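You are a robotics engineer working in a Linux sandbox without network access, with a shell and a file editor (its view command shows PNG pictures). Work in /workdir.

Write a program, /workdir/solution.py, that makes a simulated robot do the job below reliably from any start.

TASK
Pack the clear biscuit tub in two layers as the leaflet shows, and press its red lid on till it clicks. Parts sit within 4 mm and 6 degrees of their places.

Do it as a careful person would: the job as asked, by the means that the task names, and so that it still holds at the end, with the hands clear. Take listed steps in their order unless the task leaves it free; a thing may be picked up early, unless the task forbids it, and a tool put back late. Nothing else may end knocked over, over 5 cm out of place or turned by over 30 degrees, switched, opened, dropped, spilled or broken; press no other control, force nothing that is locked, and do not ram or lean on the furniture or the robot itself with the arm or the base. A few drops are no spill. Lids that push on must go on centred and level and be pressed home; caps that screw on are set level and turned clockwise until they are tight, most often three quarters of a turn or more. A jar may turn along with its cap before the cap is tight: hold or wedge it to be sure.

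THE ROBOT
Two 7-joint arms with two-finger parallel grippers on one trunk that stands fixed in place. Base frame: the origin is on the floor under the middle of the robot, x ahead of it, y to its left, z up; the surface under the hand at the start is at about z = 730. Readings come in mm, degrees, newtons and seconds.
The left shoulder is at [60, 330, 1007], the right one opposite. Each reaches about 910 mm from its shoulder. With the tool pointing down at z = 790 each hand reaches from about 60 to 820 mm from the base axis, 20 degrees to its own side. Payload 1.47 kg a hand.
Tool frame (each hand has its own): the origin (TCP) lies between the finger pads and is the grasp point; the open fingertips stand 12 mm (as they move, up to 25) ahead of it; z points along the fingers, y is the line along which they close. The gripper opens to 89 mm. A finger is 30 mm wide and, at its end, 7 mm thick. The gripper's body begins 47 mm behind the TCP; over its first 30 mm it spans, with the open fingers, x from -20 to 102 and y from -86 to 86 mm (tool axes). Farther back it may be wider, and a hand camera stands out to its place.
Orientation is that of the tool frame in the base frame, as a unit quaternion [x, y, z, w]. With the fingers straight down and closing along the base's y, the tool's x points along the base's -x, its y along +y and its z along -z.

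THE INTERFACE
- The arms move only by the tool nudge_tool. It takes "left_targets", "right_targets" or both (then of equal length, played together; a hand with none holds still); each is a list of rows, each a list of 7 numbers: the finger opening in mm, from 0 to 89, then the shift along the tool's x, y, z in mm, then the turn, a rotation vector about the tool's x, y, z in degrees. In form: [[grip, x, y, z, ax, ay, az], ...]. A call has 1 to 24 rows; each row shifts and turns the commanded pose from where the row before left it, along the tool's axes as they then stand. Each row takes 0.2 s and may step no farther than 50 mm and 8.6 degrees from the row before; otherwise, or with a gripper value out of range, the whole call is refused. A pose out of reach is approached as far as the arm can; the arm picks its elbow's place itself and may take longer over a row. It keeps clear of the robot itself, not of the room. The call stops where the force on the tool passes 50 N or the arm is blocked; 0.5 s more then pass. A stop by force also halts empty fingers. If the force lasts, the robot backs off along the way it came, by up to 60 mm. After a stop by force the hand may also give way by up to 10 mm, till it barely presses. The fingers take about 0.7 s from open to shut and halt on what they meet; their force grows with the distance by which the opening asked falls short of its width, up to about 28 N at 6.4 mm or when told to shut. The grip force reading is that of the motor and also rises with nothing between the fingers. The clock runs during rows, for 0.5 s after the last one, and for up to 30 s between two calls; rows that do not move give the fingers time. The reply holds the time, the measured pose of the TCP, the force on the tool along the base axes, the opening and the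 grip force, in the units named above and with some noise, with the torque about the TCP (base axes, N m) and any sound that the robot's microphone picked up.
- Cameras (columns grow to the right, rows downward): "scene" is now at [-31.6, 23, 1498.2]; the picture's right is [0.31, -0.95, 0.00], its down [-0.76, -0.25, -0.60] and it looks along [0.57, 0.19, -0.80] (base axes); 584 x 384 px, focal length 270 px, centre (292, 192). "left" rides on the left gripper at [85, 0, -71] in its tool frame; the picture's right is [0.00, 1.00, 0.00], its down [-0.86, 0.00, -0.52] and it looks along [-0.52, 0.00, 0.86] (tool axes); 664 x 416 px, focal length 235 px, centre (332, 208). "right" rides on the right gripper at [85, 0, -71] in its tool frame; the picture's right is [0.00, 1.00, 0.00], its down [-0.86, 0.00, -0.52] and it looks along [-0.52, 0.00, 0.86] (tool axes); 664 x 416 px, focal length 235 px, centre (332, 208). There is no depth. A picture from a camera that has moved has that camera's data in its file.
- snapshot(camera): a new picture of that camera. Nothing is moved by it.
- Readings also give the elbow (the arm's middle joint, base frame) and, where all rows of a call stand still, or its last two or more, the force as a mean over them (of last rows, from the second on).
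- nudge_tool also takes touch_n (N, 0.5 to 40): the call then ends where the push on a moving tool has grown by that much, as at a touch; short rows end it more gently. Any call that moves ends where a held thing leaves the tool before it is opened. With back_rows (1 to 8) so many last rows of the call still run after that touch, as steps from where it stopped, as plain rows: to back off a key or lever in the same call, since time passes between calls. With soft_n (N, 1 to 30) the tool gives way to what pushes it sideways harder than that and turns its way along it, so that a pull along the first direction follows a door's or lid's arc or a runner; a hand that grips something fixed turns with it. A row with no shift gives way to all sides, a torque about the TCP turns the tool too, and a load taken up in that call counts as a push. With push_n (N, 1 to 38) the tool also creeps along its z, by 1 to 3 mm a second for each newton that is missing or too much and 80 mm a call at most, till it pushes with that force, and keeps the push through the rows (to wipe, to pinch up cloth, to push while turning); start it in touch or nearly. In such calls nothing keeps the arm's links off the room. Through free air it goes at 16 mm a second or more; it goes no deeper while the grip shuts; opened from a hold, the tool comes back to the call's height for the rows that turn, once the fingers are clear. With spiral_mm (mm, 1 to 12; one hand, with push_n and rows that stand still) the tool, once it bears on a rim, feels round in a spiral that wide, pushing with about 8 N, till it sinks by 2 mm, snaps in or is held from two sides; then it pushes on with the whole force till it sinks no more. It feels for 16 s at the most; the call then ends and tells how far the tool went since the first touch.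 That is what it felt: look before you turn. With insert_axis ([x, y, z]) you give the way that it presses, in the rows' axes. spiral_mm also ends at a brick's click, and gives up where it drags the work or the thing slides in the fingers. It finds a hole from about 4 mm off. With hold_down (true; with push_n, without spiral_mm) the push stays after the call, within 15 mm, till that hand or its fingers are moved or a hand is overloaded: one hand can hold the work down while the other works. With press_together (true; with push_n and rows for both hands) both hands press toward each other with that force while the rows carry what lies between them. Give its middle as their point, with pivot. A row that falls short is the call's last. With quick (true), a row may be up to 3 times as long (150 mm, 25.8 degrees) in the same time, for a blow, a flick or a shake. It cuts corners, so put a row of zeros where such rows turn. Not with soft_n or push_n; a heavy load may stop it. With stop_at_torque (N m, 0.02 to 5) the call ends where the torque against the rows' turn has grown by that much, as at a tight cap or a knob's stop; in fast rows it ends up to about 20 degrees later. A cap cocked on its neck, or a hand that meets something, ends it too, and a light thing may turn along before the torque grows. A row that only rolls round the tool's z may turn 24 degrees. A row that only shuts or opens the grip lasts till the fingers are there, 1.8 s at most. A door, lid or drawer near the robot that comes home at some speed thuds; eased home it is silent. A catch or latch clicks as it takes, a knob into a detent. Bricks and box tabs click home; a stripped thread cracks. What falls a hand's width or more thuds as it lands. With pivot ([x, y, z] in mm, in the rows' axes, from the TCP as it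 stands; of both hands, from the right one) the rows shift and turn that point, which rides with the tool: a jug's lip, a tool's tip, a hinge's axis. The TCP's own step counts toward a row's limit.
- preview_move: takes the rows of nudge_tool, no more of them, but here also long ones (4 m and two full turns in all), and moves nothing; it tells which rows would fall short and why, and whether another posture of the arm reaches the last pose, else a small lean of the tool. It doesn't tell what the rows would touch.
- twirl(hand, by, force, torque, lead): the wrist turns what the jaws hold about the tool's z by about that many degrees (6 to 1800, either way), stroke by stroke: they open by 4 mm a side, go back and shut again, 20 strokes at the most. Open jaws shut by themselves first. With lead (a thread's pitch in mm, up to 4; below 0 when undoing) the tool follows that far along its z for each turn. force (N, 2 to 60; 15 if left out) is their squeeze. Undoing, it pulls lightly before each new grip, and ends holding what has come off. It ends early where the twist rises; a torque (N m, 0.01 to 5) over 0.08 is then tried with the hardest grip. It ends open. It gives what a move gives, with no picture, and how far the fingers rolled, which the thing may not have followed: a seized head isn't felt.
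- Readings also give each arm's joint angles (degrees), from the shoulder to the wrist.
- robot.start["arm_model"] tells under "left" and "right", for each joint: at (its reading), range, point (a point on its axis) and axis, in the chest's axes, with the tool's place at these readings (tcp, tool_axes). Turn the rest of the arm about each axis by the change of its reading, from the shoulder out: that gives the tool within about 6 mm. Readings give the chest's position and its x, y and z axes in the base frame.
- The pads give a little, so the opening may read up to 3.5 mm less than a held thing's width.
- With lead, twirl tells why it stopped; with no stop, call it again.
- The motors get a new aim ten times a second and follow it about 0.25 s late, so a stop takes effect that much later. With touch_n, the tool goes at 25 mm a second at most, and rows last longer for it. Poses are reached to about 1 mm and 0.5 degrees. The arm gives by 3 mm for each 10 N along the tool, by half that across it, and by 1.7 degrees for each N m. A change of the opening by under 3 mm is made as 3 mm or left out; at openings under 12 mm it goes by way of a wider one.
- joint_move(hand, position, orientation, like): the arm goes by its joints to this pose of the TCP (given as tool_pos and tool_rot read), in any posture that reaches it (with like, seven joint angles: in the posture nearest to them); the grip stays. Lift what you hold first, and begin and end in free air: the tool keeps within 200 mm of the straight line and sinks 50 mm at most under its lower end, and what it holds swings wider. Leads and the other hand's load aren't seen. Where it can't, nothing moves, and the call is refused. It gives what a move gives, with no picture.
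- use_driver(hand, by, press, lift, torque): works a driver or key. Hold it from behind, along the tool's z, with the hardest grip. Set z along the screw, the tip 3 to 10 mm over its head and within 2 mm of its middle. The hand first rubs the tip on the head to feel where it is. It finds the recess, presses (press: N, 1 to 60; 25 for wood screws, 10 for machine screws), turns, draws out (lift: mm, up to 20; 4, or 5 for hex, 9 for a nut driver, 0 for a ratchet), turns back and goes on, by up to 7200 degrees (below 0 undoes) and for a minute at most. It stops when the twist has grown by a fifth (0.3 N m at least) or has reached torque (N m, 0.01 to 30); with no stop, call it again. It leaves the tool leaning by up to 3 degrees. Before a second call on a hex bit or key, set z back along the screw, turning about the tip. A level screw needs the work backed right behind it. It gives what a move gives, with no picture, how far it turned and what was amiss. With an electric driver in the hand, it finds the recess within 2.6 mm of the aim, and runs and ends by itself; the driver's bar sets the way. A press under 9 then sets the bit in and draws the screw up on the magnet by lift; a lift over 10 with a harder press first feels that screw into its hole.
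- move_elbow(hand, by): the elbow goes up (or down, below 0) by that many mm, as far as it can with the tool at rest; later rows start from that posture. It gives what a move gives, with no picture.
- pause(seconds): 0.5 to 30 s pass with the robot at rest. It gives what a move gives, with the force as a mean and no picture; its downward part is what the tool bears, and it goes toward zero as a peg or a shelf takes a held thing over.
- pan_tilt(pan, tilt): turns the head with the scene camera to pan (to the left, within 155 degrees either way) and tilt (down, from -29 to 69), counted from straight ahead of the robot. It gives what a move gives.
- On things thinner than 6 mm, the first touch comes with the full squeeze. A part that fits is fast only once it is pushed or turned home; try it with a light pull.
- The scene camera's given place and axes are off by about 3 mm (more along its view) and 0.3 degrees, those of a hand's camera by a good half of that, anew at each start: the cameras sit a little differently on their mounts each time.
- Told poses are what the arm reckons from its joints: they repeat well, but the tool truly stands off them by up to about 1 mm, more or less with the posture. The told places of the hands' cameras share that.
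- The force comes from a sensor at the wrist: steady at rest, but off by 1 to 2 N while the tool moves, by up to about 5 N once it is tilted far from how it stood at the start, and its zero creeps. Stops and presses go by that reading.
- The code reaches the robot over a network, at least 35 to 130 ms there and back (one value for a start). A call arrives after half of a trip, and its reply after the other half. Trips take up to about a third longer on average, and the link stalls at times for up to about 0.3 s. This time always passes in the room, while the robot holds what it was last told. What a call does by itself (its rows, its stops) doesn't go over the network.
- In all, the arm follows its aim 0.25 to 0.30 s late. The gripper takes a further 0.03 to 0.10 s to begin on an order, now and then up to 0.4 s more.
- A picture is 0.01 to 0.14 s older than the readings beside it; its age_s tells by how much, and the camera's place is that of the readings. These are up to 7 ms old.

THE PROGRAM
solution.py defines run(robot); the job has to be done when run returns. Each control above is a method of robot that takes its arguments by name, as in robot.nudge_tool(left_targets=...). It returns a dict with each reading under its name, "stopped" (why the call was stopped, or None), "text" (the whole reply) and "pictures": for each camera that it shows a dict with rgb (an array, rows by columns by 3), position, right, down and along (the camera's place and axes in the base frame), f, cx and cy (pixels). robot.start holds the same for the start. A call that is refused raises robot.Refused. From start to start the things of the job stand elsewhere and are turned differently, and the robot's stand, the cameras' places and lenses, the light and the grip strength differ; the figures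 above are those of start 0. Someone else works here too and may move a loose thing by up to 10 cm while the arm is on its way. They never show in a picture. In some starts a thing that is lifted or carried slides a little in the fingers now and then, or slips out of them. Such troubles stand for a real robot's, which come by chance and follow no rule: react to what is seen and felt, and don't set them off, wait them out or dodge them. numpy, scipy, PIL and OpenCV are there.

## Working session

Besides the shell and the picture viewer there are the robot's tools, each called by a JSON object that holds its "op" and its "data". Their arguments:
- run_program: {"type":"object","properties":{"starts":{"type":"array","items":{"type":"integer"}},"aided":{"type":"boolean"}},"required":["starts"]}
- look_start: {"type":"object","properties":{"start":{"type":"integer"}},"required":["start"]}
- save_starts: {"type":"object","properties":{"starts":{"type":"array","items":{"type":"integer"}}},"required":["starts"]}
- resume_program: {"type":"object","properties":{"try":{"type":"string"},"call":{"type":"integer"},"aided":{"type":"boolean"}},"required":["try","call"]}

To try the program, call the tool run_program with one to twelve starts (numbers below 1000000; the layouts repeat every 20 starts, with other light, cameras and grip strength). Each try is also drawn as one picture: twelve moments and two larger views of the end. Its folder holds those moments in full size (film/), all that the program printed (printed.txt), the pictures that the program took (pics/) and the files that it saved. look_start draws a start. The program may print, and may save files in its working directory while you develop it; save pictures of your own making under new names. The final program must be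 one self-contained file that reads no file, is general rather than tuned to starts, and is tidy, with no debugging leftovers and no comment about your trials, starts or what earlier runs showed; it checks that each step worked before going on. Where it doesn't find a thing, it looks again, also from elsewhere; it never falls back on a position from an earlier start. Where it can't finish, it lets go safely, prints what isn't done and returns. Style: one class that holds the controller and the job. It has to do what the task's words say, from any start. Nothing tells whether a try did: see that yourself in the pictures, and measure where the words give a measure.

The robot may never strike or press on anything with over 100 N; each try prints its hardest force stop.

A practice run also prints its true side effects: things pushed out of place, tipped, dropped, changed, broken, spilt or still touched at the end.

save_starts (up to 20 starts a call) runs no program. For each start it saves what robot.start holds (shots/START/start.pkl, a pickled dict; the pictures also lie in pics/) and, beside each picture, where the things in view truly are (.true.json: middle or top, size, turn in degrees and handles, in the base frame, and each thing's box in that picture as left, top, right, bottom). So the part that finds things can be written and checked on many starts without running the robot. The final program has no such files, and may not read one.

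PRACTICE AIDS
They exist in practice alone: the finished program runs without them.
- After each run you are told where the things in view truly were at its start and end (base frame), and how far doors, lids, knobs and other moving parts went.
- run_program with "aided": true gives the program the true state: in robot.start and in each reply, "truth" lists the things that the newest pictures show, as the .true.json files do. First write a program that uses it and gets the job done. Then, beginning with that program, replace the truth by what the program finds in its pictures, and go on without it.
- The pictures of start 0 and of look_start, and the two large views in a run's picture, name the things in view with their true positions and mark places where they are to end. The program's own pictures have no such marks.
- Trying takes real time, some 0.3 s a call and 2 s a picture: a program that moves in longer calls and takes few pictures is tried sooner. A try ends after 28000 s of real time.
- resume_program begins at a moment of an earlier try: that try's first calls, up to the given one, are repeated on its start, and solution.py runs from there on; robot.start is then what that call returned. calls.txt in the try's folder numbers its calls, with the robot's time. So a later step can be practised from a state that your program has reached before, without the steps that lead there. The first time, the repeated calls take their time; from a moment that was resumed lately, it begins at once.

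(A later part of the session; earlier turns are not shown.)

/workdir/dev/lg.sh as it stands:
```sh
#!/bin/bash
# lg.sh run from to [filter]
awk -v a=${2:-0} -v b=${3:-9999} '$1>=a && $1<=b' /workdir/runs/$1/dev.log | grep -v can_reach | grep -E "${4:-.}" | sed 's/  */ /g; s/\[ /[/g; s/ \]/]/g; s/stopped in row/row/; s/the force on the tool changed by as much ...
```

{"op": "run_program", "data": {"starts": [1,2,3,5,6,9,11,19], "aided": true}}

```text
start 1: the program ran to its end; ended at 602 s after 375 calls; force stops 0; side effects: none; picture: runs/028_start1/film.png
truly, at the start (base frame, mm): biscuit tub middle [563.0, 7.0, 761.0], turned -94.0 degrees; well insert middle [451.0, 213.0, 744.0], turned 72.0 degrees; ribbed insert middle [607.0, 212.0, 741.0], turned 85.0 degrees; pineapple biscuit middle [470.0, -209.0, 745.0], turned 90.0 degrees; pineapple biscuit middle [470.0, -268.0, 745.0], turned 130.0 degrees; pineapple biscuit middle [471.0, -327.0, 745.0], turned 170.0 degrees; pineapple biscuit middle [411.0, -209.0, 745.0], turned -150.0 degrees; pineapple biscuit middle [411.0, -268.0, 745.0], turned -110.0 degrees; pineapple biscuit middle [412.0, -327.0, 745.0], turned -70.0 degrees; cheese stick middle [428.0, 53.0, 741.0], turned -84.0 degrees; cheese stick middle [429.0, 6.0, 741.0], turned -93.0 degrees; cheese stick middle [429.0, -41.0, 741.0], turned -86.0 degrees; cheese stick middle [430.0, -88.0, 741.0], turned -95.0 degrees; tub lid middle [586.0, -254.0, 747.0], turned -88.0 degrees; biscuit sheet middle [441.0, -268.0, 734.0], turned -90.0 degrees; cheese stick sheet middle [429.0, -18.0, 734.0], turned -89.0 degrees
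truly, at the end (base frame, mm): biscuit tub middle [572.0, -44.0, 761.0], turned -93.0 degrees; well insert middle [572.0, -44.0, 748.0], turned 86.0 degrees; ribbed insert middle [573.0, -44.0, 774.0], turned 87.0 degrees; pineapple biscuit middle [541.0, -91.0, 748.0], turned -146.0 degrees; pineapple biscuit middle [549.0, 7.0, 748.0], turned 36.0 degrees; pineapple biscuit middle [543.0, -41.0, 749.0], turned -24.0 degrees; cheese stick middle [575.0, -20.0, 773.0], turned -93.0 degrees; cheese stick middle [576.0, 12.0, 773.0], turned -93.0 degrees; cheese stick middle [570.0, -100.0, 773.0], turned -92.0 degrees; cheese stick middle [572.0, -67.0, 773.0], turned 87.0 degrees; tub lid middle [572.0, -44.0, 803.0], turned -93.0 degrees; measuring cup middle [442.0, 532.0, 750.0], turned -102.0 degrees; measuring cup middle [315.0, 533.0, 750.0], turned -96.0 degrees; measuring cup middle [359.0, 437.0, 750.0], turned -84.0 degrees; measuring cup middle [487.0, 435.0, 750.0], turned -90.0 degrees; barrel cap middle [500.0, -535.0, 737.0], turned 90.0 degrees
T 24 Trouble: the tub isn't where it was.
T 141 Trouble: the pineapple biscuit slipped out of the fingers.
T 207 Trouble: the cheese stick slipped out of the fingers.
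T 227 Trouble: the cheese stick isn't well between the fingers.
The tub is packed and its lid has clicked.
calls 375 pics 90 real 493 robot 602.1 click True

start 2: the program ran to its end; ended at 300 s after 224 calls; force stops 0; side effects: none; picture: runs/028_start2/film.png
truly, at the start (base frame, mm): biscuit tub middle [627.0, 113.0, 761.0], turned 93.0 degrees; well insert middle [484.0, 310.0, 744.0], turned -92.0 degrees; ribbed insert middle [637.0, 340.0, 741.0], turned -104.0 degrees; pineapple biscuit middle [542.0, -80.0, 745.0], turned 88.0 degrees; pineapple biscuit middle [540.0, -139.0, 745.0], turned 128.0 degrees; pineapple biscuit middle [539.0, -198.0, 745.0], turned 168.0 degrees; pineapple biscuit middle [483.0, -78.0, 745.0], turned -152.0 degrees; pineapple biscuit middle [482.0, -137.0, 745.0], turned -112.0 degrees; pineapple biscuit middle [480.0, -196.0, 745.0], turned -72.0 degrees; cheese stick middle [488.0, 178.0, 741.0], turned -81.0 degrees; cheese stick middle [491.0, 131.0, 741.0], turned -90.0 degrees; cheese stick middle [494.0, 85.0, 741.0], turned -83.0 degrees; cheese stick middle [497.0, 38.0, 741.0], turned -92.0 degrees; tub lid middle [660.0, -105.0, 747.0], turned -90.0 degrees; biscuit sheet middle [511.0, -138.0, 734.0], turned -92.0 degrees; cheese stick sheet middle [493.0, 108.0, 734.0], turned -86.0 degrees
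truly, at the end (base frame, mm): biscuit tub middle [627.0, 112.0, 761.0], turned 93.0 degrees; well insert middle [627.0, 114.0, 748.0], turned -87.0 degrees; ribbed insert middle [637.0, 340.0, 741.0], turned -104.0 degrees; pineapple biscuit middle [652.0, 166.0, 748.0], turned 121.0 degrees; pineapple biscuit middle [656.0, 115.0, 748.0], turned 127.0 degrees; pineapple biscuit middle [601.0, 62.0, 748.0], turned 120.0 degrees; pineapple biscuit middle [657.0, 64.0, 748.0], turned -154.0 degrees; pineapple biscuit middle [597.0, 162.0, 748.0], turned 41.0 degrees; pineapple biscuit middle [600.0, 113.0, 748.0], turned -53.0 degrees; cheese stick middle [490.0, 176.0, 741.0], turned -80.0 degrees; cheese stick middle [494.0, 129.0, 741.0], turned -89.0 degrees; cheese stick middle [498.0, 82.0, 741.0], turned -82.0 degrees; cheese stick middle [502.0, 35.0, 741.0], turned -91.0 degrees; tub lid middle [660.0, -105.0, 747.0], turned -90.0 degrees; chilled dough roll middle [487.0, -595.0, 759.0], turned 90.0 degrees; six-sided end ring middle [485.0, -480.0, 738.0], turned -90.0 degrees
T 111 Trouble: the pineapple biscuit slipped out of the fingers.
T 169 Trouble: no arm can bring a ribbed insert to its place.
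T 175 Trouble: no arm can bring a ribbed insert to its place.
T 181 Trouble: no arm can bring a ribbed insert to its place.
T 187 Trouble: no arm can bring a ribbed insert to its place.
T 193 Trouble: no arm can bring a ribbed insert to its place.
T 199 Trouble: no arm can bring a ribbed insert to its place.
T 205 Trouble: no arm can bring a ribbed insert to its place.
T 211 Trouble: no arm can bring a ribbed insert to its place.
T 217 Trouble: no arm can bring a ribbed insert to its place.
T 223 Trouble: no arm can bring a ribbed insert to its place.
T 223 Not done: the ribbed insert could not be packed. Not in place: ribbed insert, cheese stick, lid. The lid is not pressed home.
calls 224 pics 50 real 283 robot 299.9 click False

start 3: the program ran to its end; ended at 477 s after 306 calls; force stops 0; side effects: none; picture: runs/028_start3/film.png
truly, at the start (base frame, mm): biscuit tub middle [688.0, 97.0, 761.0], turned -86.0 degrees; well insert middle [541.0, 280.0, 744.0], turned -178.0 degrees; ribbed insert middle [696.0, 288.0, 741.0], turned -90.0 degrees; pineapple biscuit middle [584.0, -87.0, 745.0], turned 89.0 degrees; pineapple biscuit middle [583.0, -146.0, 745.0], turned 129.0 degrees; pineapple biscuit middle [581.0, -205.0, 745.0], turned 169.0 degrees; pineapple biscuit middle [526.0, -86.0, 745.0], turned -151.0 degrees; pineapple biscuit middle [524.0, -145.0, 745.0], turned -111.0 degrees; pineapple biscuit middle [523.0, -204.0, 745.0], turned -71.0 degrees; cheese stick middle [533.0, 154.0, 741.0], turned -86.0 degrees; cheese stick middle [532.0, 107.0, 741.0], turned -95.0 degrees; cheese stick middle [531.0, 60.0, 741.0], turned -88.0 degrees; cheese stick middle [530.0, 13.0, 741.0], turned -97.0 degrees; tub lid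 middle [704.0, -172.0, 747.0], turned -93.0 degrees; biscuit sheet middle [553.0, -145.0, 734.0], turned -91.0 degrees; cheese stick sheet middle [532.0, 83.0, 734.0], turned -91.0 degrees
truly, at the end (base frame, mm): biscuit tub middle [689.0, 99.0, 761.0], turned -86.0 degrees; well insert middle [690.0, 97.0, 748.0], turned -86.0 degrees; ribbed insert middle [690.0, 98.0, 774.0], turned -87.0 degrees; cheese stick middle [687.0, 153.0, 773.0], turned -87.0 degrees; cheese stick middle [689.0, 120.0, 773.0], turned -87.0 degrees; cheese stick middle [691.0, 74.0, 773.0], turned -87.0 degrees; cheese stick middle [693.0, 42.0, 773.0], turned -86.0 degrees; tub lid middle [689.0, 99.0, 803.0], turned -86.0 degrees; measuring cup middle [459.0, 537.0, 750.0], turned -84.0 degrees; measuring cup middle [415.0, 633.0, 750.0], turned -96.0 degrees; six-sided end ring middle [535.0, -530.0, 738.0], turned -90.0 degrees; chilled dough roll middle [537.0, -645.0, 759.0], turned 90.0 degrees; measuring cup middle [587.0, 535.0, 750.0], turned -90.0 degrees; measuring cup middle [542.0, 632.0, 750.0], turned -102.0 degrees; saucer middle [537.0, -645.0, 736.0], turned 90.0 degrees; plunger knob middle [622.0, -530.0, 744.0], turned 90.0 degrees
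T 83 Trouble: the pineapple biscuit slipped out of the fingers.
T 181 Trouble: the cheese stick slipped out of the fingers.
The tub is packed and its lid has clicked.
calls 306 pics 74 real 416 robot 477.2 click True

start 5: the program ran to its end; ended at 425 s after 289 calls; force stops 0; side effects: none; picture: runs/028_start5/film.png
truly, at the start (base frame, mm): biscuit tub middle [642.0, 141.0, 761.0], turned -83.0 degrees; well insert middle [502.0, 367.0, 744.0], turned -94.0 degrees; ribbed insert middle [642.0, 360.0, 741.0], turned -88.0 degrees; pineapple biscuit middle [534.0, -42.0, 745.0], turned 95.0 degrees; pineapple biscuit middle [539.0, -101.0, 745.0], turned 135.0 degrees; pineapple biscuit middle [544.0, -160.0, 745.0], turned 175.0 degrees; pineapple biscuit middle [476.0, -47.0, 745.0], turned -145.0 degrees; pineapple biscuit middle [481.0, -106.0, 745.0], turned -105.0 degrees; pineapple biscuit middle [485.0, -165.0, 745.0], turned -65.0 degrees; cheese stick middle [475.0, 193.0, 741.0], turned -85.0 degrees; cheese stick middle [474.0, 146.0, 741.0], turned -94.0 degrees; cheese stick middle [474.0, 99.0, 741.0], turned -87.0 degrees; cheese stick middle [474.0, 52.0, 741.0], turned -96.0 degrees; tub lid middle [660.0, -105.0, 747.0], turned -90.0 degrees; cheese stick sheet middle [474.0, 122.0, 734.0], turned -90.0 degrees; biscuit sheet middle [510.0, -103.0, 734.0], turned -85.0 degrees
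truly, at the end (base frame, mm): biscuit tub middle [643.0, 141.0, 761.0], turned -83.0 degrees; well insert middle [644.0, 141.0, 748.0], turned -83.0 degrees; ribbed insert middle [644.0, 142.0, 774.0], turned -83.0 degrees; tub lid middle [644.0, 141.0, 803.0], turned -83.0 degrees; measuring cup middle [409.0, 587.0, 750.0], turned -84.0 degrees; chilled dough roll middle [487.0, -595.0, 759.0], turned 90.0 degrees; six-sided end ring middle [485.0, -480.0, 738.0], turned -90.0 degrees; measuring cup middle [537.0, 585.0, 750.0], turned -90.0 degrees; saucer middle [487.0, -595.0, 736.0], turned 90.0 degrees; measuring cup middle [365.0, 683.0, 750.0], turned -96.0 degrees; measuring cup middle [492.0, 682.0, 750.0], turned -102.0 degrees; plunger knob middle [572.0, -480.0, 744.0], turned 90.0 degrees; barrel cap middle [550.0, -385.0, 737.0], turned 90.0 degrees; measuring cup middle [613.0, 690.0, 750.0], turned -78.0 degrees; press barrel middle [650.0, -395.0, 780.0], turned 90.0 degrees; plunger middle [650.0, -480.0, 776.0], turned 90.0 degrees
T 70 Trouble: the pineapple biscuit slipped out of the fingers.
T 162 Trouble: the cheese stick slipped out of the fingers.
The tub is packed and its lid has clicked.
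calls 289 pics 70 real 376 robot 424.8 click True

start 6: the program ran to its end; ended at 798 s after 446 calls; force stops 0; side effects: none; picture: runs/028_start6/film.png
truly, at the start (base frame, mm): biscuit tub middle [623.0, 71.0, 761.0], turned -79.0 degrees; well insert middle [510.0, 300.0, 744.0], turned -86.0 degrees; ribbed insert middle [654.0, 302.0, 741.0], turned -84.0 degrees; pineapple biscuit middle [525.0, -134.0, 745.0], turned 86.0 degrees; pineapple biscuit middle [520.0, -193.0, 745.0], turned 126.0 degrees; pineapple biscuit middle [516.0, -252.0, 745.0], turned 166.0 degrees; pineapple biscuit middle [466.0, -130.0, 745.0], turned -154.0 degrees; pineapple biscuit middle [462.0, -188.0, 745.0], turned -114.0 degrees; pineapple biscuit middle [457.0, -247.0, 745.0], turned -74.0 degrees; cheese stick middle [480.0, 106.0, 741.0], turned -83.0 degrees; cheese stick middle [482.0, 59.0, 741.0], turned -92.0 degrees; cheese stick middle [484.0, 12.0, 741.0], turned -85.0 degrees; cheese stick middle [486.0, -35.0, 741.0], turned -94.0 degrees; tub lid middle [668.0, -287.0, 747.0], turned 79.0 degrees; biscuit sheet middle [491.0, -191.0, 734.0], turned -94.0 degrees; cheese stick sheet middle [483.0, 36.0, 734.0], turned -88.0 degrees
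truly, at the end (base frame, mm): biscuit tub middle [625.0, 70.0, 761.0], turned -79.0 degrees; well insert middle [626.0, 70.0, 748.0], turned -79.0 degrees; ribbed insert middle [625.0, 70.0, 774.0], turned -79.0 degrees; cheese stick middle [630.0, 47.0, 773.0], turned 101.0 degrees; cheese stick middle [614.0, 125.0, 773.0], turned -79.0 degrees; cheese stick middle [636.0, 15.0, 773.0], turned -79.0 degrees; cheese stick middle [621.0, 92.0, 773.0], turned -79.0 degrees; tub lid middle [625.0, 70.0, 803.0], turned 101.0 degrees; measuring cup middle [409.0, 537.0, 750.0], turned -84.0 degrees; six-sided end ring middle [485.0, -530.0, 738.0], turned -90.0 degrees; measuring cup middle [365.0, 633.0, 750.0], turned -96.0 degrees; chilled dough roll middle [487.0, -645.0, 759.0], turned 90.0 degrees; measuring cup middle [537.0, 535.0, 750.0], turned -90.0 degrees; measuring cup middle [492.0, 632.0, 750.0], turned -102.0 degrees; saucer middle [487.0, -645.0, 736.0], turned 90.0 degrees; plunger knob middle [572.0, -530.0, 744.0], turned 90.0 degrees
T 101 Trouble: the pineapple biscuit slipped out of the fingers.
T 126 Trouble: the pineapple biscuit slipped out of the fingers.
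T 266 Trouble: the cheese stick slipped out of the fingers.
The tub is packed and its lid has clicked.
calls 446 pics 91 real 600 robot 797.8 click True

start 9: the program ran to its end; ended at 580 s after 392 calls; force stops 0; side effects: none; picture: runs/028_start9/film.png
truly, at the start (base frame, mm): biscuit tub middle [624.0, 190.0, 761.0], turned -85.0 degrees; well insert middle [493.0, 412.0, 744.0], turned -74.0 degrees; ribbed insert middle [637.0, 379.0, 741.0], turned -90.0 degrees; pineapple biscuit middle [541.0, -4.0, 745.0], turned 87.0 degrees; pineapple biscuit middle [537.0, -63.0, 745.0], turned 127.0 degrees; pineapple biscuit middle [534.0, -122.0, 745.0], turned 167.0 degrees; pineapple biscuit middle [482.0, -1.0, 745.0], turned -153.0 degrees; pineapple biscuit middle [479.0, -60.0, 745.0], turned -113.0 degrees; pineapple biscuit middle [475.0, -118.0, 745.0], turned -73.0 degrees; cheese stick middle [461.0, 260.0, 741.0], turned -83.0 degrees; cheese stick middle [463.0, 213.0, 741.0], turned -92.0 degrees; cheese stick middle [464.0, 166.0, 741.0], turned -85.0 degrees; cheese stick middle [466.0, 119.0, 741.0], turned -94.0 degrees; tub lid middle [655.0, -47.0, 747.0], turned -91.0 degrees; cheese stick sheet middle [464.0, 189.0, 734.0], turned -88.0 degrees; biscuit sheet middle [508.0, -61.0, 734.0], turned -93.0 degrees
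truly, at the end (base frame, mm): biscuit tub middle [626.0, 188.0, 761.0], turned -85.0 degrees; well insert middle [625.0, 189.0, 748.0], turned -85.0 degrees; ribbed insert middle [627.0, 187.0, 774.0], turned -85.0 degrees; tub lid middle [626.0, 188.0, 803.0], turned -85.0 degrees; chilled dough roll middle [487.0, -545.0, 759.0], turned 90.0 degrees; measuring cup middle [409.0, 637.0, 750.0], turned -84.0 degrees; saucer middle [487.0, -545.0, 736.0], turned 90.0 degrees; six-sided end ring middle [485.0, -430.0, 738.0], turned -90.0 degrees; measuring cup middle [537.0, 635.0, 750.0], turned -90.0 degrees; plunger knob middle [572.0, -430.0, 744.0], turned 90.0 degrees; measuring cup middle [364.0, 733.0, 750.0], turned -96.0 degrees; measuring cup middle [492.0, 732.0, 750.0], turned -102.0 degrees; press stand middle [615.0, -610.0, 749.0], turned -90.0 degrees; barrel cap middle [550.0, -335.0, 737.0], turned 90.0 degrees; plunger middle [650.0, -430.0, 776.0], turned 90.0 degrees; press barrel middle [650.0, -345.0, 780.0], turned 90.0 degrees
T 67 Trouble: the pineapple biscuit slipped out of the fingers.
T 176 Trouble: no arm can bring a pineapple biscuit to its place.
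T 299 Trouble: the cheese stick slipped out of the fingers.
T 340 Trouble: nudge_tool was refused: row 1 steps farther than a row can; nothing moved.
The tub is packed and its lid has clicked.
calls 391 pics 84 real 501 robot 579.7 click True

start 11: the program ran to its end; ended at 472 s after 453 calls; force stops 0; side effects: none; picture: runs/028_start11/film.png
truly, at the start (base frame, mm): biscuit tub middle [747.0, 185.0, 761.0], turned -95.0 degrees; well insert middle [574.0, 391.0, 744.0], turned -89.0 degrees; ribbed insert middle [761.0, 411.0, 741.0], turned -92.0 degrees; pineapple biscuit middle [644.0, 12.0, 745.0], turned 88.0 degrees; pineapple biscuit middle [642.0, -47.0, 745.0], turned 128.0 degrees; pineapple biscuit middle [640.0, -106.0, 745.0], turned 168.0 degrees; pineapple biscuit middle [585.0, 14.0, 745.0], turned -152.0 degrees; pineapple biscuit middle [583.0, -45.0, 745.0], turned -112.0 degrees; pineapple biscuit middle [581.0, -104.0, 745.0], turned -72.0 degrees; cheese stick middle [608.0, 249.0, 741.0], turned -86.0 degrees; cheese stick middle [608.0, 202.0, 741.0], turned -95.0 degrees; cheese stick middle [607.0, 155.0, 741.0], turned -88.0 degrees; cheese stick middle [607.0, 108.0, 741.0], turned -97.0 degrees; tub lid middle [760.0, -55.0, 747.0], turned -90.0 degrees; cheese stick sheet middle [607.0, 178.0, 734.0], turned -91.0 degrees; measuring cup middle [509.0, 637.0, 750.0], turned -84.0 degrees
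truly, at the end (base frame, mm): biscuit tub middle [747.0, 185.0, 761.0], turned -94.0 degrees; well insert middle [747.0, 183.0, 748.0], turned 85.0 degrees; ribbed insert middle [761.0, 411.0, 741.0], turned -92.0 degrees; pineapple biscuit middle [778.0, 231.0, 748.0], turned 118.0 degrees; pineapple biscuit middle [771.0, 131.0, 748.0], turned 180.0 degrees; pineapple biscuit middle [570.0, 391.0, 741.0], turned -8.0 degrees; pineapple biscuit middle [775.0, 181.0, 748.0], turned -152.0 degrees; pineapple biscuit middle [723.0, 236.0, 748.0], turned 56.0 degrees; pineapple biscuit middle [582.0, -105.0, 745.0], turned -72.0 degrees; cheese stick middle [608.0, 249.0, 741.0], turned -86.0 degrees; cheese stick middle [608.0, 202.0, 741.0], turned -95.0 degrees; cheese stick middle [607.0, 155.0, 741.0], turned -88.0 degrees; cheese stick middle [607.0, 108.0, 741.0], turned -97.0 degrees; tub lid middle [761.0, -55.0, 747.0], turned -90.0 degrees; measuring cup middle [509.0, 637.0, 750.0], turned -84.0 degrees; chilled dough roll middle [587.0, -545.0, 759.0], turned 90.0 degrees
T 100 Trouble: the pineapple biscuit slipped out of the fingers.
T 114 Trouble: the pineapple biscuit isn't well between the fingers.
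T 224 Trouble: no arm can bring a pineapple biscuit to its place.
T 284 Trouble: no arm can bring a pineapple biscuit to its place.
T 330 Trouble: no arm can bring a pineapple biscuit to its place.
T 370 Trouble: no arm can bring a pineapple biscuit to its place.
T 410 Trouble: no arm can bring a pineapple biscuit to its place.
T 452 Trouble: no arm can bring a pineapple biscuit to its place.
T 452 Not done: the pineapple biscuit could not be packed. Not in place: pineapple biscuit, ribbed insert, cheese stick, lid. The lid is not pressed home.
calls 453 pics 59 real 455 robot 472.1 click False

start 19: the program ran to its end; ended at 463 s after 306 calls; force stops 0; side effects: none; picture: runs/028_start19/film.png
truly, at the start (base frame, mm): biscuit tub middle [562.0, -62.0, 761.0], turned -92.0 degrees; well insert middle [448.0, 188.0, 744.0], turned -93.0 degrees; ribbed insert middle [584.0, 188.0, 741.0], turned -87.0 degrees; pineapple biscuit middle [463.0, -209.0, 745.0], turned 91.0 degrees; pineapple biscuit middle [463.0, -268.0, 745.0], turned 131.0 degrees; pineapple biscuit middle [464.0, -327.0, 745.0], turned 171.0 degrees; pineapple biscuit middle [404.0, -210.0, 745.0], turned -149.0 degrees; pineapple biscuit middle [405.0, -269.0, 745.0], turned -109.0 degrees; pineapple biscuit middle [405.0, -328.0, 745.0], turned -69.0 degrees; cheese stick middle [416.0, 53.0, 741.0], turned -77.0 degrees; cheese stick middle [422.0, 7.0, 741.0], turned -86.0 degrees; cheese stick middle [428.0, -40.0, 741.0], turned -79.0 degrees; cheese stick middle [435.0, -87.0, 741.0], turned -88.0 degrees; tub lid middle [616.0, -262.0, 747.0], turned -97.0 degrees; cheese stick sheet middle [425.0, -17.0, 734.0], turned -82.0 degrees; biscuit sheet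 middle [434.0, -269.0, 734.0], turned -89.0 degrees
truly, at the end (base frame, mm): biscuit tub middle [563.0, -60.0, 761.0], turned -92.0 degrees; well insert middle [564.0, -60.0, 748.0], turned -93.0 degrees; ribbed insert middle [563.0, -61.0, 774.0], turned -92.0 degrees; cheese stick middle [561.0, -85.0, 773.0], turned -92.0 degrees; cheese stick middle [564.0, -39.0, 773.0], turned -92.0 degrees; cheese stick middle [565.0, -5.0, 773.0], turned -92.0 degrees; cheese stick middle [560.0, -117.0, 773.0], turned -93.0 degrees; tub lid middle [563.0, -60.0, 803.0], turned -93.0 degrees; measuring cup middle [442.0, 532.0, 750.0], turned -102.0 degrees; measuring cup middle [315.0, 533.0, 750.0], turned -96.0 degrees; measuring cup middle [359.0, 437.0, 750.0], turned -84.0 degrees; measuring cup middle [487.0, 435.0, 750.0], turned -90.0 degrees; barrel cap middle [500.0, -535.0, 737.0], turned 90.0 degrees; six-sided end ring middle [435.0, -630.0, 738.0], turned -90.0 degrees; measuring cup middle [563.0, 540.0, 750.0], turned -78.0 degrees; plunger knob middle [522.0, -630.0, 744.0], turned 90.0 degrees
T 38 Trouble: the pineapple biscuit slipped out of the fingers.
T 181 Trouble: the cheese stick slipped out of the fingers.
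The tub is packed and its lid has clicked.
calls 306 pics 75 real 405 robot 463.3 click True
```

```bash
cd /workdir && F='DROP|fallen|browning|TROUBLE|set_down|choose_plan|set_grip|  !'; echo S2; dev/lg.sh 028_start2 108 175 "$F|preview" | cut -c1-170 | head -40; echo S11; dev/lg.sh 028_start11 98 226 "$F" | cut -c1-170| head -34; dev/lg.sh 028_start11 150 226 preview | head -4;  echo S9; dev/lg.sh 028_start9 330 341 | cut -c1-170
```

```text
S2
110 set_grip 25.0 -> 28.8 8.8
110 DROP biscuit 8 13
111 TROUBLE the pineapple biscuit slipped out of the fingers
119 fallen biscuit [560. -9.3 731.1] y50.1 t0.0 ERR [0. -0.3 11.1] tilt 120
119 browning biscuit [560. -9.3 731.1] False 85
120 choose_plan == biscuit [560. -9.3 731.1] left w28 take [75.1 -0. 0.] put [177.3 -0. 0.] cost 1.1 q [-10 46 66 84 -42 77 -121]
124 ! [560.3 -9.2 761.8] F [-0.2, -0.1, 0.9] M [0.04, -0.01, 0.0] open 39.7 row 10 (left hand): touch
125 set_grip 25.0 -> 28.8 8.7
127 ! [484.8 310.4 762.6] F [0.0, -0.3, 0.8] M [0.05, 0.02, 0.0] open 28.8 row 20 (left hand): touch
128 set_grip 33.5 -> 33.6 0.1
129 set_down [177.3 -0.3 0.] q [-37 5 40 137 -6 39 4]
137 set_grip 24.0 -> 29.1 12.1
140 ! [462.9 312.6 755.9] F [0.0, 0.0, 1.3] M [0.08, -0.02, 0.06] open 29.1 row 17 (left hand): touch
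141 set_grip 33.5 -> 32.8 0.0
142 set_down [172.3 -58.1 0.] q [-128 -46 124 168 -20 -82 34]
146 preview 5 left hand would fall short: row 4, 5 (row 4: joint 6 at its end (1 is at the shoulder); short by 15.0 mm and 1.0 degrees; another posture of the arm reaches
147 preview 5 left hand would fall short: row 4, 5 (row 4: joint 6 at its end (1 is at the shoulder); short by 42.0 mm and 3.0 degrees; another posture of the arm reaches
148 choose_plan == biscuit [481.4 309.9 733.9] left w28 take [15. 5. -0.] put [2.8 5. 0.] cost 0.2 q [-128 -51 99 102 -128 -76 -34]
155 set_grip 25.0 -> 28.8 8.3
160 ! [598.9 113. 768.] F [0.0, -0.1, 0.5] M [0.01, -0.01, 0.0] open 28.8 row 18 (left hand): touch
161 set_grip 33.5 -> 32.8 0.0
166 preview 9 left hand would fall short: row 3, 4, 5, 6, 7, 8, 9 (row 3: joint 6 at its end (1 is at the shoulder); short by 12.0 mm and 8.0 degrees; another posture of 
167 preview 9 left hand would fall short: row 7, 8, 9 (row 7: joint 6 at its end (1 is at the shoulder); short by 70.0 mm and 51.0 degrees; another posture of the arm rea
168 preview 6 left hand would fall short: row 2, 3, 4, 5, 6 (row 2: joint 6 at its end (1 is at the shoulder); short by 12.0 mm and 4.0 degrees; another posture of the ar
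169 preview 9 left hand would fall short: row 2, 3, 4, 5, 6, 7, 8, 9 (row 2: joint 6 at its end (1 is at the shoulder); short by 28.0 mm and 20.0 degrees; another posture
169 choose_plan NO PLAN
169 TROUBLE no arm can bring a ribbed insert to its place
172 preview 9 left hand would fall short: row 3, 4, 5, 6, 7, 8, 9 (row 3: joint 6 at its end (1 is at the shoulder); short by 22.0 mm and 16.0 degrees; another posture of
173 preview 9 left hand would fall short: row 6, 7, 8, 9 (row 6: joint 6 at its end (1 is at the shoulder); short by 6.0 mm and 4.0 degrees; another posture of the arm re
174 preview 6 left hand would fall short: row 2, 3, 4, 5, 6 (row 2: joint 6 at its end (1 is at the shoulder); short by 32.0 mm and 10.0 degrees; another posture of the a
175 preview 9 left hand would fall short: row 2, 3, 4, 5, 6, 7, 8, 9 (row 2: joint 6 at its end (1 is at the shoulder); short by 33.0 mm and 24.0 degrees; another posture
175 choose_plan NO PLAN
175 TROUBLE no arm can bring a ribbed insert to its place
S11
99 set_grip 25.0 -> 28.9 12.8
99 DROP biscuit 3 12
100 TROUBLE the pineapple biscuit slipped out of the fingers
108 fallen biscuit [684.2 -89.1 733.4] y24.7 t0.0 ERR [1.2 -0.1 13.4] tilt 119
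108 browning biscuit [684.2 -89.1 733.4] False 69
109 choose_plan == biscuit [684.2 -89.1 733.4] left w28 take [59.7 -0. -11.] put [-173.2 -0. -11.] cost 5.7 q [11 53 53 66 -58 69 -116]
112 ! [680.5 -87.4 766.3] F [-0.2, 0.1, 0.8] M [0.0, 0.0, 0.01] open 39.2 row 9 (left hand): touch
113 set_grip 25.0 -> 25.1 0.2
114 set_grip 39.5 -> 39.2 0.0
114 TROUBLE the pineapple biscuit isn't well between the fingers
124 fallen biscuit [684.9 -89.8 732.1] y-43.7 t0.0 ERR [0.9 0.2 12.1] tilt 120
124 browning biscuit [684.9 -89.8 732.1] False 28
126 choose_plan == biscuit [684.9 -89.8 732.1] left w28 take [16.3 15. -8.] put [-173.2 15. -8.] cost 5.1 q [-134 48 123 128 -40 84 -115]
129 ! [678. -88.6 766.2] F [-0.2, 0.2, 0.7] M [0.01, -0.01, 0.01] open 39.2 row 9 (left hand): touch
130 set_grip 25.0 -> 28.4 9.8
133 ! [580.9 388.2 766.6] F [0.4, 0.1, 0.3] M [-0.02, 0.02, 0.0] open 28.4 row 19 (left hand): touch
134 set_grip 33.5 -> 33.5 0.1
135 set_down [-173.2 14.9 -8.] q [-22 32 23 96 -20 71 14]
141 set_grip 24.0 -> 28.4 13.1
144 ! [552.9 390.4 756.1] F [-0.4, 0.2, 0.2] M [0.03, -0.06, 0.05] open 28.4 row 18 (left hand): touch
145 set_grip 33.5 -> 33.2 0.1
146 set_down [-178.2 -58.1 0.] q [-97 56 76 144 -161 34 106]
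153 fallen biscuit [573. 392.1 730.] y38.9 t0.0 ERR [-0. -0.9 7.] tilt 120
153 browning biscuit [573. 392.1 730.] False 174
154 choose_plan == biscuit [573. 392.1 730.] left w28 take [8.9 -0. 0.] put [31.8 -0. 0.] cost 0.9 q [21 38 -30 75 -161 -72 -3]
158 set_grip 25.0 -> 28.4 10.1
160 ! [574.6 391.4 759.3] F [0.1, 0.3, 0.3] M [-0.04, -0.02, 0.0] open 28.4 row 22 (left hand): touch
161 set_grip 33.5 -> 33.2 0.1
162 set_down [31.8 0.2 0.] q [11 52 -35 71 -151 -66 7]
166 set_grip 24.0 -> 28.4 12.9
169 ! [552.9 391.4 755.9] F [-0.4, 0.0, 0.4] M [0.02, -0.05, 0.03] open 28.4 row 17 (left hand): touch
170 set_grip 33.5 -> 33.2 0.1
171 set_down [-178.2 -57.9 0.] q [-95 50 76 144 -163 32 114]
176 browning biscuit [579.4 395.1 734.] False -140
201 preview 6 left hand would fall short: row 2, 3, 4, 5, 6 (row 2: the arm is stretched; short by 163.0 mm and 6.0 degrees; another posture of the arm reaches the last pose)
202 preview 6 left hand would fall short: row 2, 3, 4, 5, 6 (row 2: the arm is stretched; short by 194.0 mm and 7.0 degrees; another posture of the arm reaches the last pose)
203 preview 6 left hand would fall short: row 2, 3, 4, 5, 6 (row 2: the arm is stretched; short by 194.0 mm and 12.0 degrees; another posture of the arm reaches the last pose)
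204 preview 7 left hand would fall short: row 3, 4, 5, 6, 7 (row 3: joint 6 at its end (1 is at the shoulder); short by 211.0 mm and 54.0 degrees; another posture of the arm reaches the last
S9
330 set_grip 63.0 -> 63.5 0.0
331 set_down [20.6 0.1 -0.] q [-155 -43 126 100 -140 -58 -24]
336 align [-0.5 0.3 0.3 0.1 0.2 0.1]
337 lower h -0.1 xy [0.1 0.6] F [-1.1, 2.3, 0.3] M [-0.31, -0.14, -0.17]
338 set_grip 53.5 -> 58.1 10.6
340 travel off [-8.2 6.6 9. -1.4 3.6 -44.9]
340 TROUBLE was refused: row 1 steps farther than a row can; nothing moved
```

```bash
cd /workdir && grep -c "preview" runs/02[67]_*/dev.log | grep -v ':0'; grep -h "NO PLAN" runs/02[67]_*/dev.log | wc -l; F='DROP|fallen|browning|TROUBLE|set_down'; for s in 1 3 5 6 9 19; do echo S$s; dev/lg.sh 028_start$s 0 999 "$F" | cut -c1-125 | sed 's/ t0.0//; s/pineapple //; s/cheese //; s/ out of the fingers//' | grep -v DROP; done
```

```text
1
S1
24 TROUBLE the tub isn't where it was
28 set_down [71.5 0.6 0.1] q [-66 12 83 140 -19 41 -78]
141 TROUBLE the biscuit slipped
207 TROUBLE the stick slipped
215 fallen stick None
221 fallen stick [442.8 -96.1 743.4] y-21.5 ERR [8.8 5.9 9.4] -29.5 tilt 180
221 browning stick [442.8 -96.1 743.4] False 163
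227 TROUBLE the stick isn't well between the fingers
236 fallen stick [434. -103. 733.4] y8.4 ERR [-0. -1. -0.6] 0.4 tilt 180
236 browning stick [434. -103. 733.4] False -0
245 set_down [-6.8 -0. 0.] q [-3 2 20 141 -1 37 -170]
254 set_down [158.2 -35.2 0.] q [46 -6 -35 170 -8 -20 -2]
261 fallen stick [444.4 214.3 730.] y-112.6 ERR [0.4 -0.7 0.] 89.4 tilt 90
261 browning stick [444.4 214.3 730.] False -9
272 set_down [-6.8 -0.1 0.] q [35 2 -18 141 1 38 -171]
281 set_down [158.2 -35.3 0.] q [85 -20 -85 153 -124 6 95]
S3
83 TROUBLE the biscuit slipped
181 TROUBLE the stick slipped
189 fallen stick [607.3 6.4 731.4] y82.2 ERR [0.3 0.4 1.4] -86.8 tilt 90
189 browning stick [607.3 6.4 731.4] False 156
198 set_down [4. 5.1 0.] q [-59 29 68 127 -42 43 -140]
208 set_down [169. -34.6 0.] q [-62 17 56 138 -115 1 92]
S5
11 browning stick [516. 285.3 733.9] False 48
70 TROUBLE the biscuit slipped
162 TROUBLE the stick slipped
166 browning stick [473.1 98.2 734.] False 98
166 browning stick [473.1 50.7 734.] False 86
S6
101 TROUBLE the biscuit slipped
105 browning biscuit [606.8 -131.8 734.] False 85
109 browning biscuit [608. -130.5 734.] False 172
109 fallen biscuit [605.9 -131.1 732.2] y-20.0 ERR [0.9 -0.1 7.2] tilt 166
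109 browning biscuit [605.9 -131.1 732.2] False -33
121 set_down [6.2 -10. -0.] q [-64 47 78 117 -46 71 -138]
126 TROUBLE the biscuit slipped
130 browning biscuit [569.2 298.7 734.] False 150
132 browning biscuit [569.1 298.3 734.1] False 126
134 browning biscuit [569.8 299.7 734.] False -131
134 fallen biscuit [569.2 299. 731.1] y35.5 ERR [-0.8 1. 12.1] tilt 120
134 browning biscuit [569.2 299. 731.1] False 157
143 set_down [26.2 -0. 0.] q [-74 54 86 127 -61 67 -108]
153 set_down [171.2 -58. 0.] q [-114 100 69 161 -157 51 55]
156 browning biscuit [502. 300.2 734.] False 77
158 browning biscuit [501.6 299.5 734.] False 118
160 browning biscuit [501.9 301. 734.] False 176
160 fallen biscuit [501.7 300.4 731.7] y49.8 ERR [-1.3 0.4 12.7] tilt 120
160 browning biscuit [501.7 300.4 731.7] False 56
169 set_down [176.2 0. 0.] q [-71 39 80 128 -49 56 35]
179 set_down [171.2 -58.2 0.] q [-114 98 70 161 -157 51 56]
186 fallen biscuit [539.8 303.6 733.4] y-77.7 ERR [-0.2 0.6 6.4] tilt 84
186 browning biscuit [539.8 303.6 733.4] False -70
195 set_down [6.2 -0.3 0.] q [-74 63 90 126 -67 75 -125]
204 set_down [171.2 -57.5 0.] q [-114 98 70 162 -155 51 56]
266 TROUBLE the stick slipped
274 fallen stick [483.3 101.1 730.9] y45.6 ERR [1.3 2.1 -3.1] 2.6 tilt 180
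274 browning stick [483.3 101.1 730.9] False -131
288 set_down [-83.8 -14.9 5.] q [36 69 44 45 -38 62 -31]
298 set_down [171.2 -35. 0.] q [-99 98 90 155 -119 73 50]
305 fallen stick [500.9 302. 730.] y-94.9 ERR [0.9 0. 0.] -89.9 tilt 90
305 browning stick [500.9 302. 730.] False 5
316 set_down [6.2 -0.2 0.] q [-73 78 95 125 -77 87 -121]
325 set_down [171.2 -35.1 0.] q [-99 95 90 155 -118 71 50]
S9
67 TROUBLE the biscuit slipped
75 fallen biscuit [634. 165.4 741.2] y-52.0 ERR [-0. 2.4 10.2] tilt 84
75 browning biscuit [634. 165.4 741.2] False -41
84 set_down [20.6 -0. 0.] q [-87 31 78 132 -42 50 -140]
93 set_down [-174.4 -57.9 0.] q [-147 -40 129 166 -20 -77 28]
176 TROUBLE no arm can bring a biscuit to its place
299 TROUBLE the stick slipped
307 fallen stick None
313 fallen stick None
319 fallen stick [438.6 186.8 733.7] y78.4 ERR [0.6 -1.2 -0.3] 82.4 tilt 90
319 browning stick [438.6 186.8 733.7] False -9
331 set_down [20.6 0.1 -0.] q [-155 -43 126 100 -140 -58 -24]
340 TROUBLE was refused: row 1 steps farther than a row can; nothing moved
344 set_down [87.4 30.1 -0.] q [-108 -18 135 128 -18 55 -52]
S19
38 TROUBLE the biscuit slipped
46 fallen biscuit [532.9 -59.3 736.7] y101.0 ERR [-2.1 0.7 -0.3] tilt 0
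46 browning biscuit [532.9 -59.3 736.7] True -12
55 set_down [-0.1 -0. 0.] q [-65 32 86 136 -44 50 -128]
181 TROUBLE the stick slipped
```

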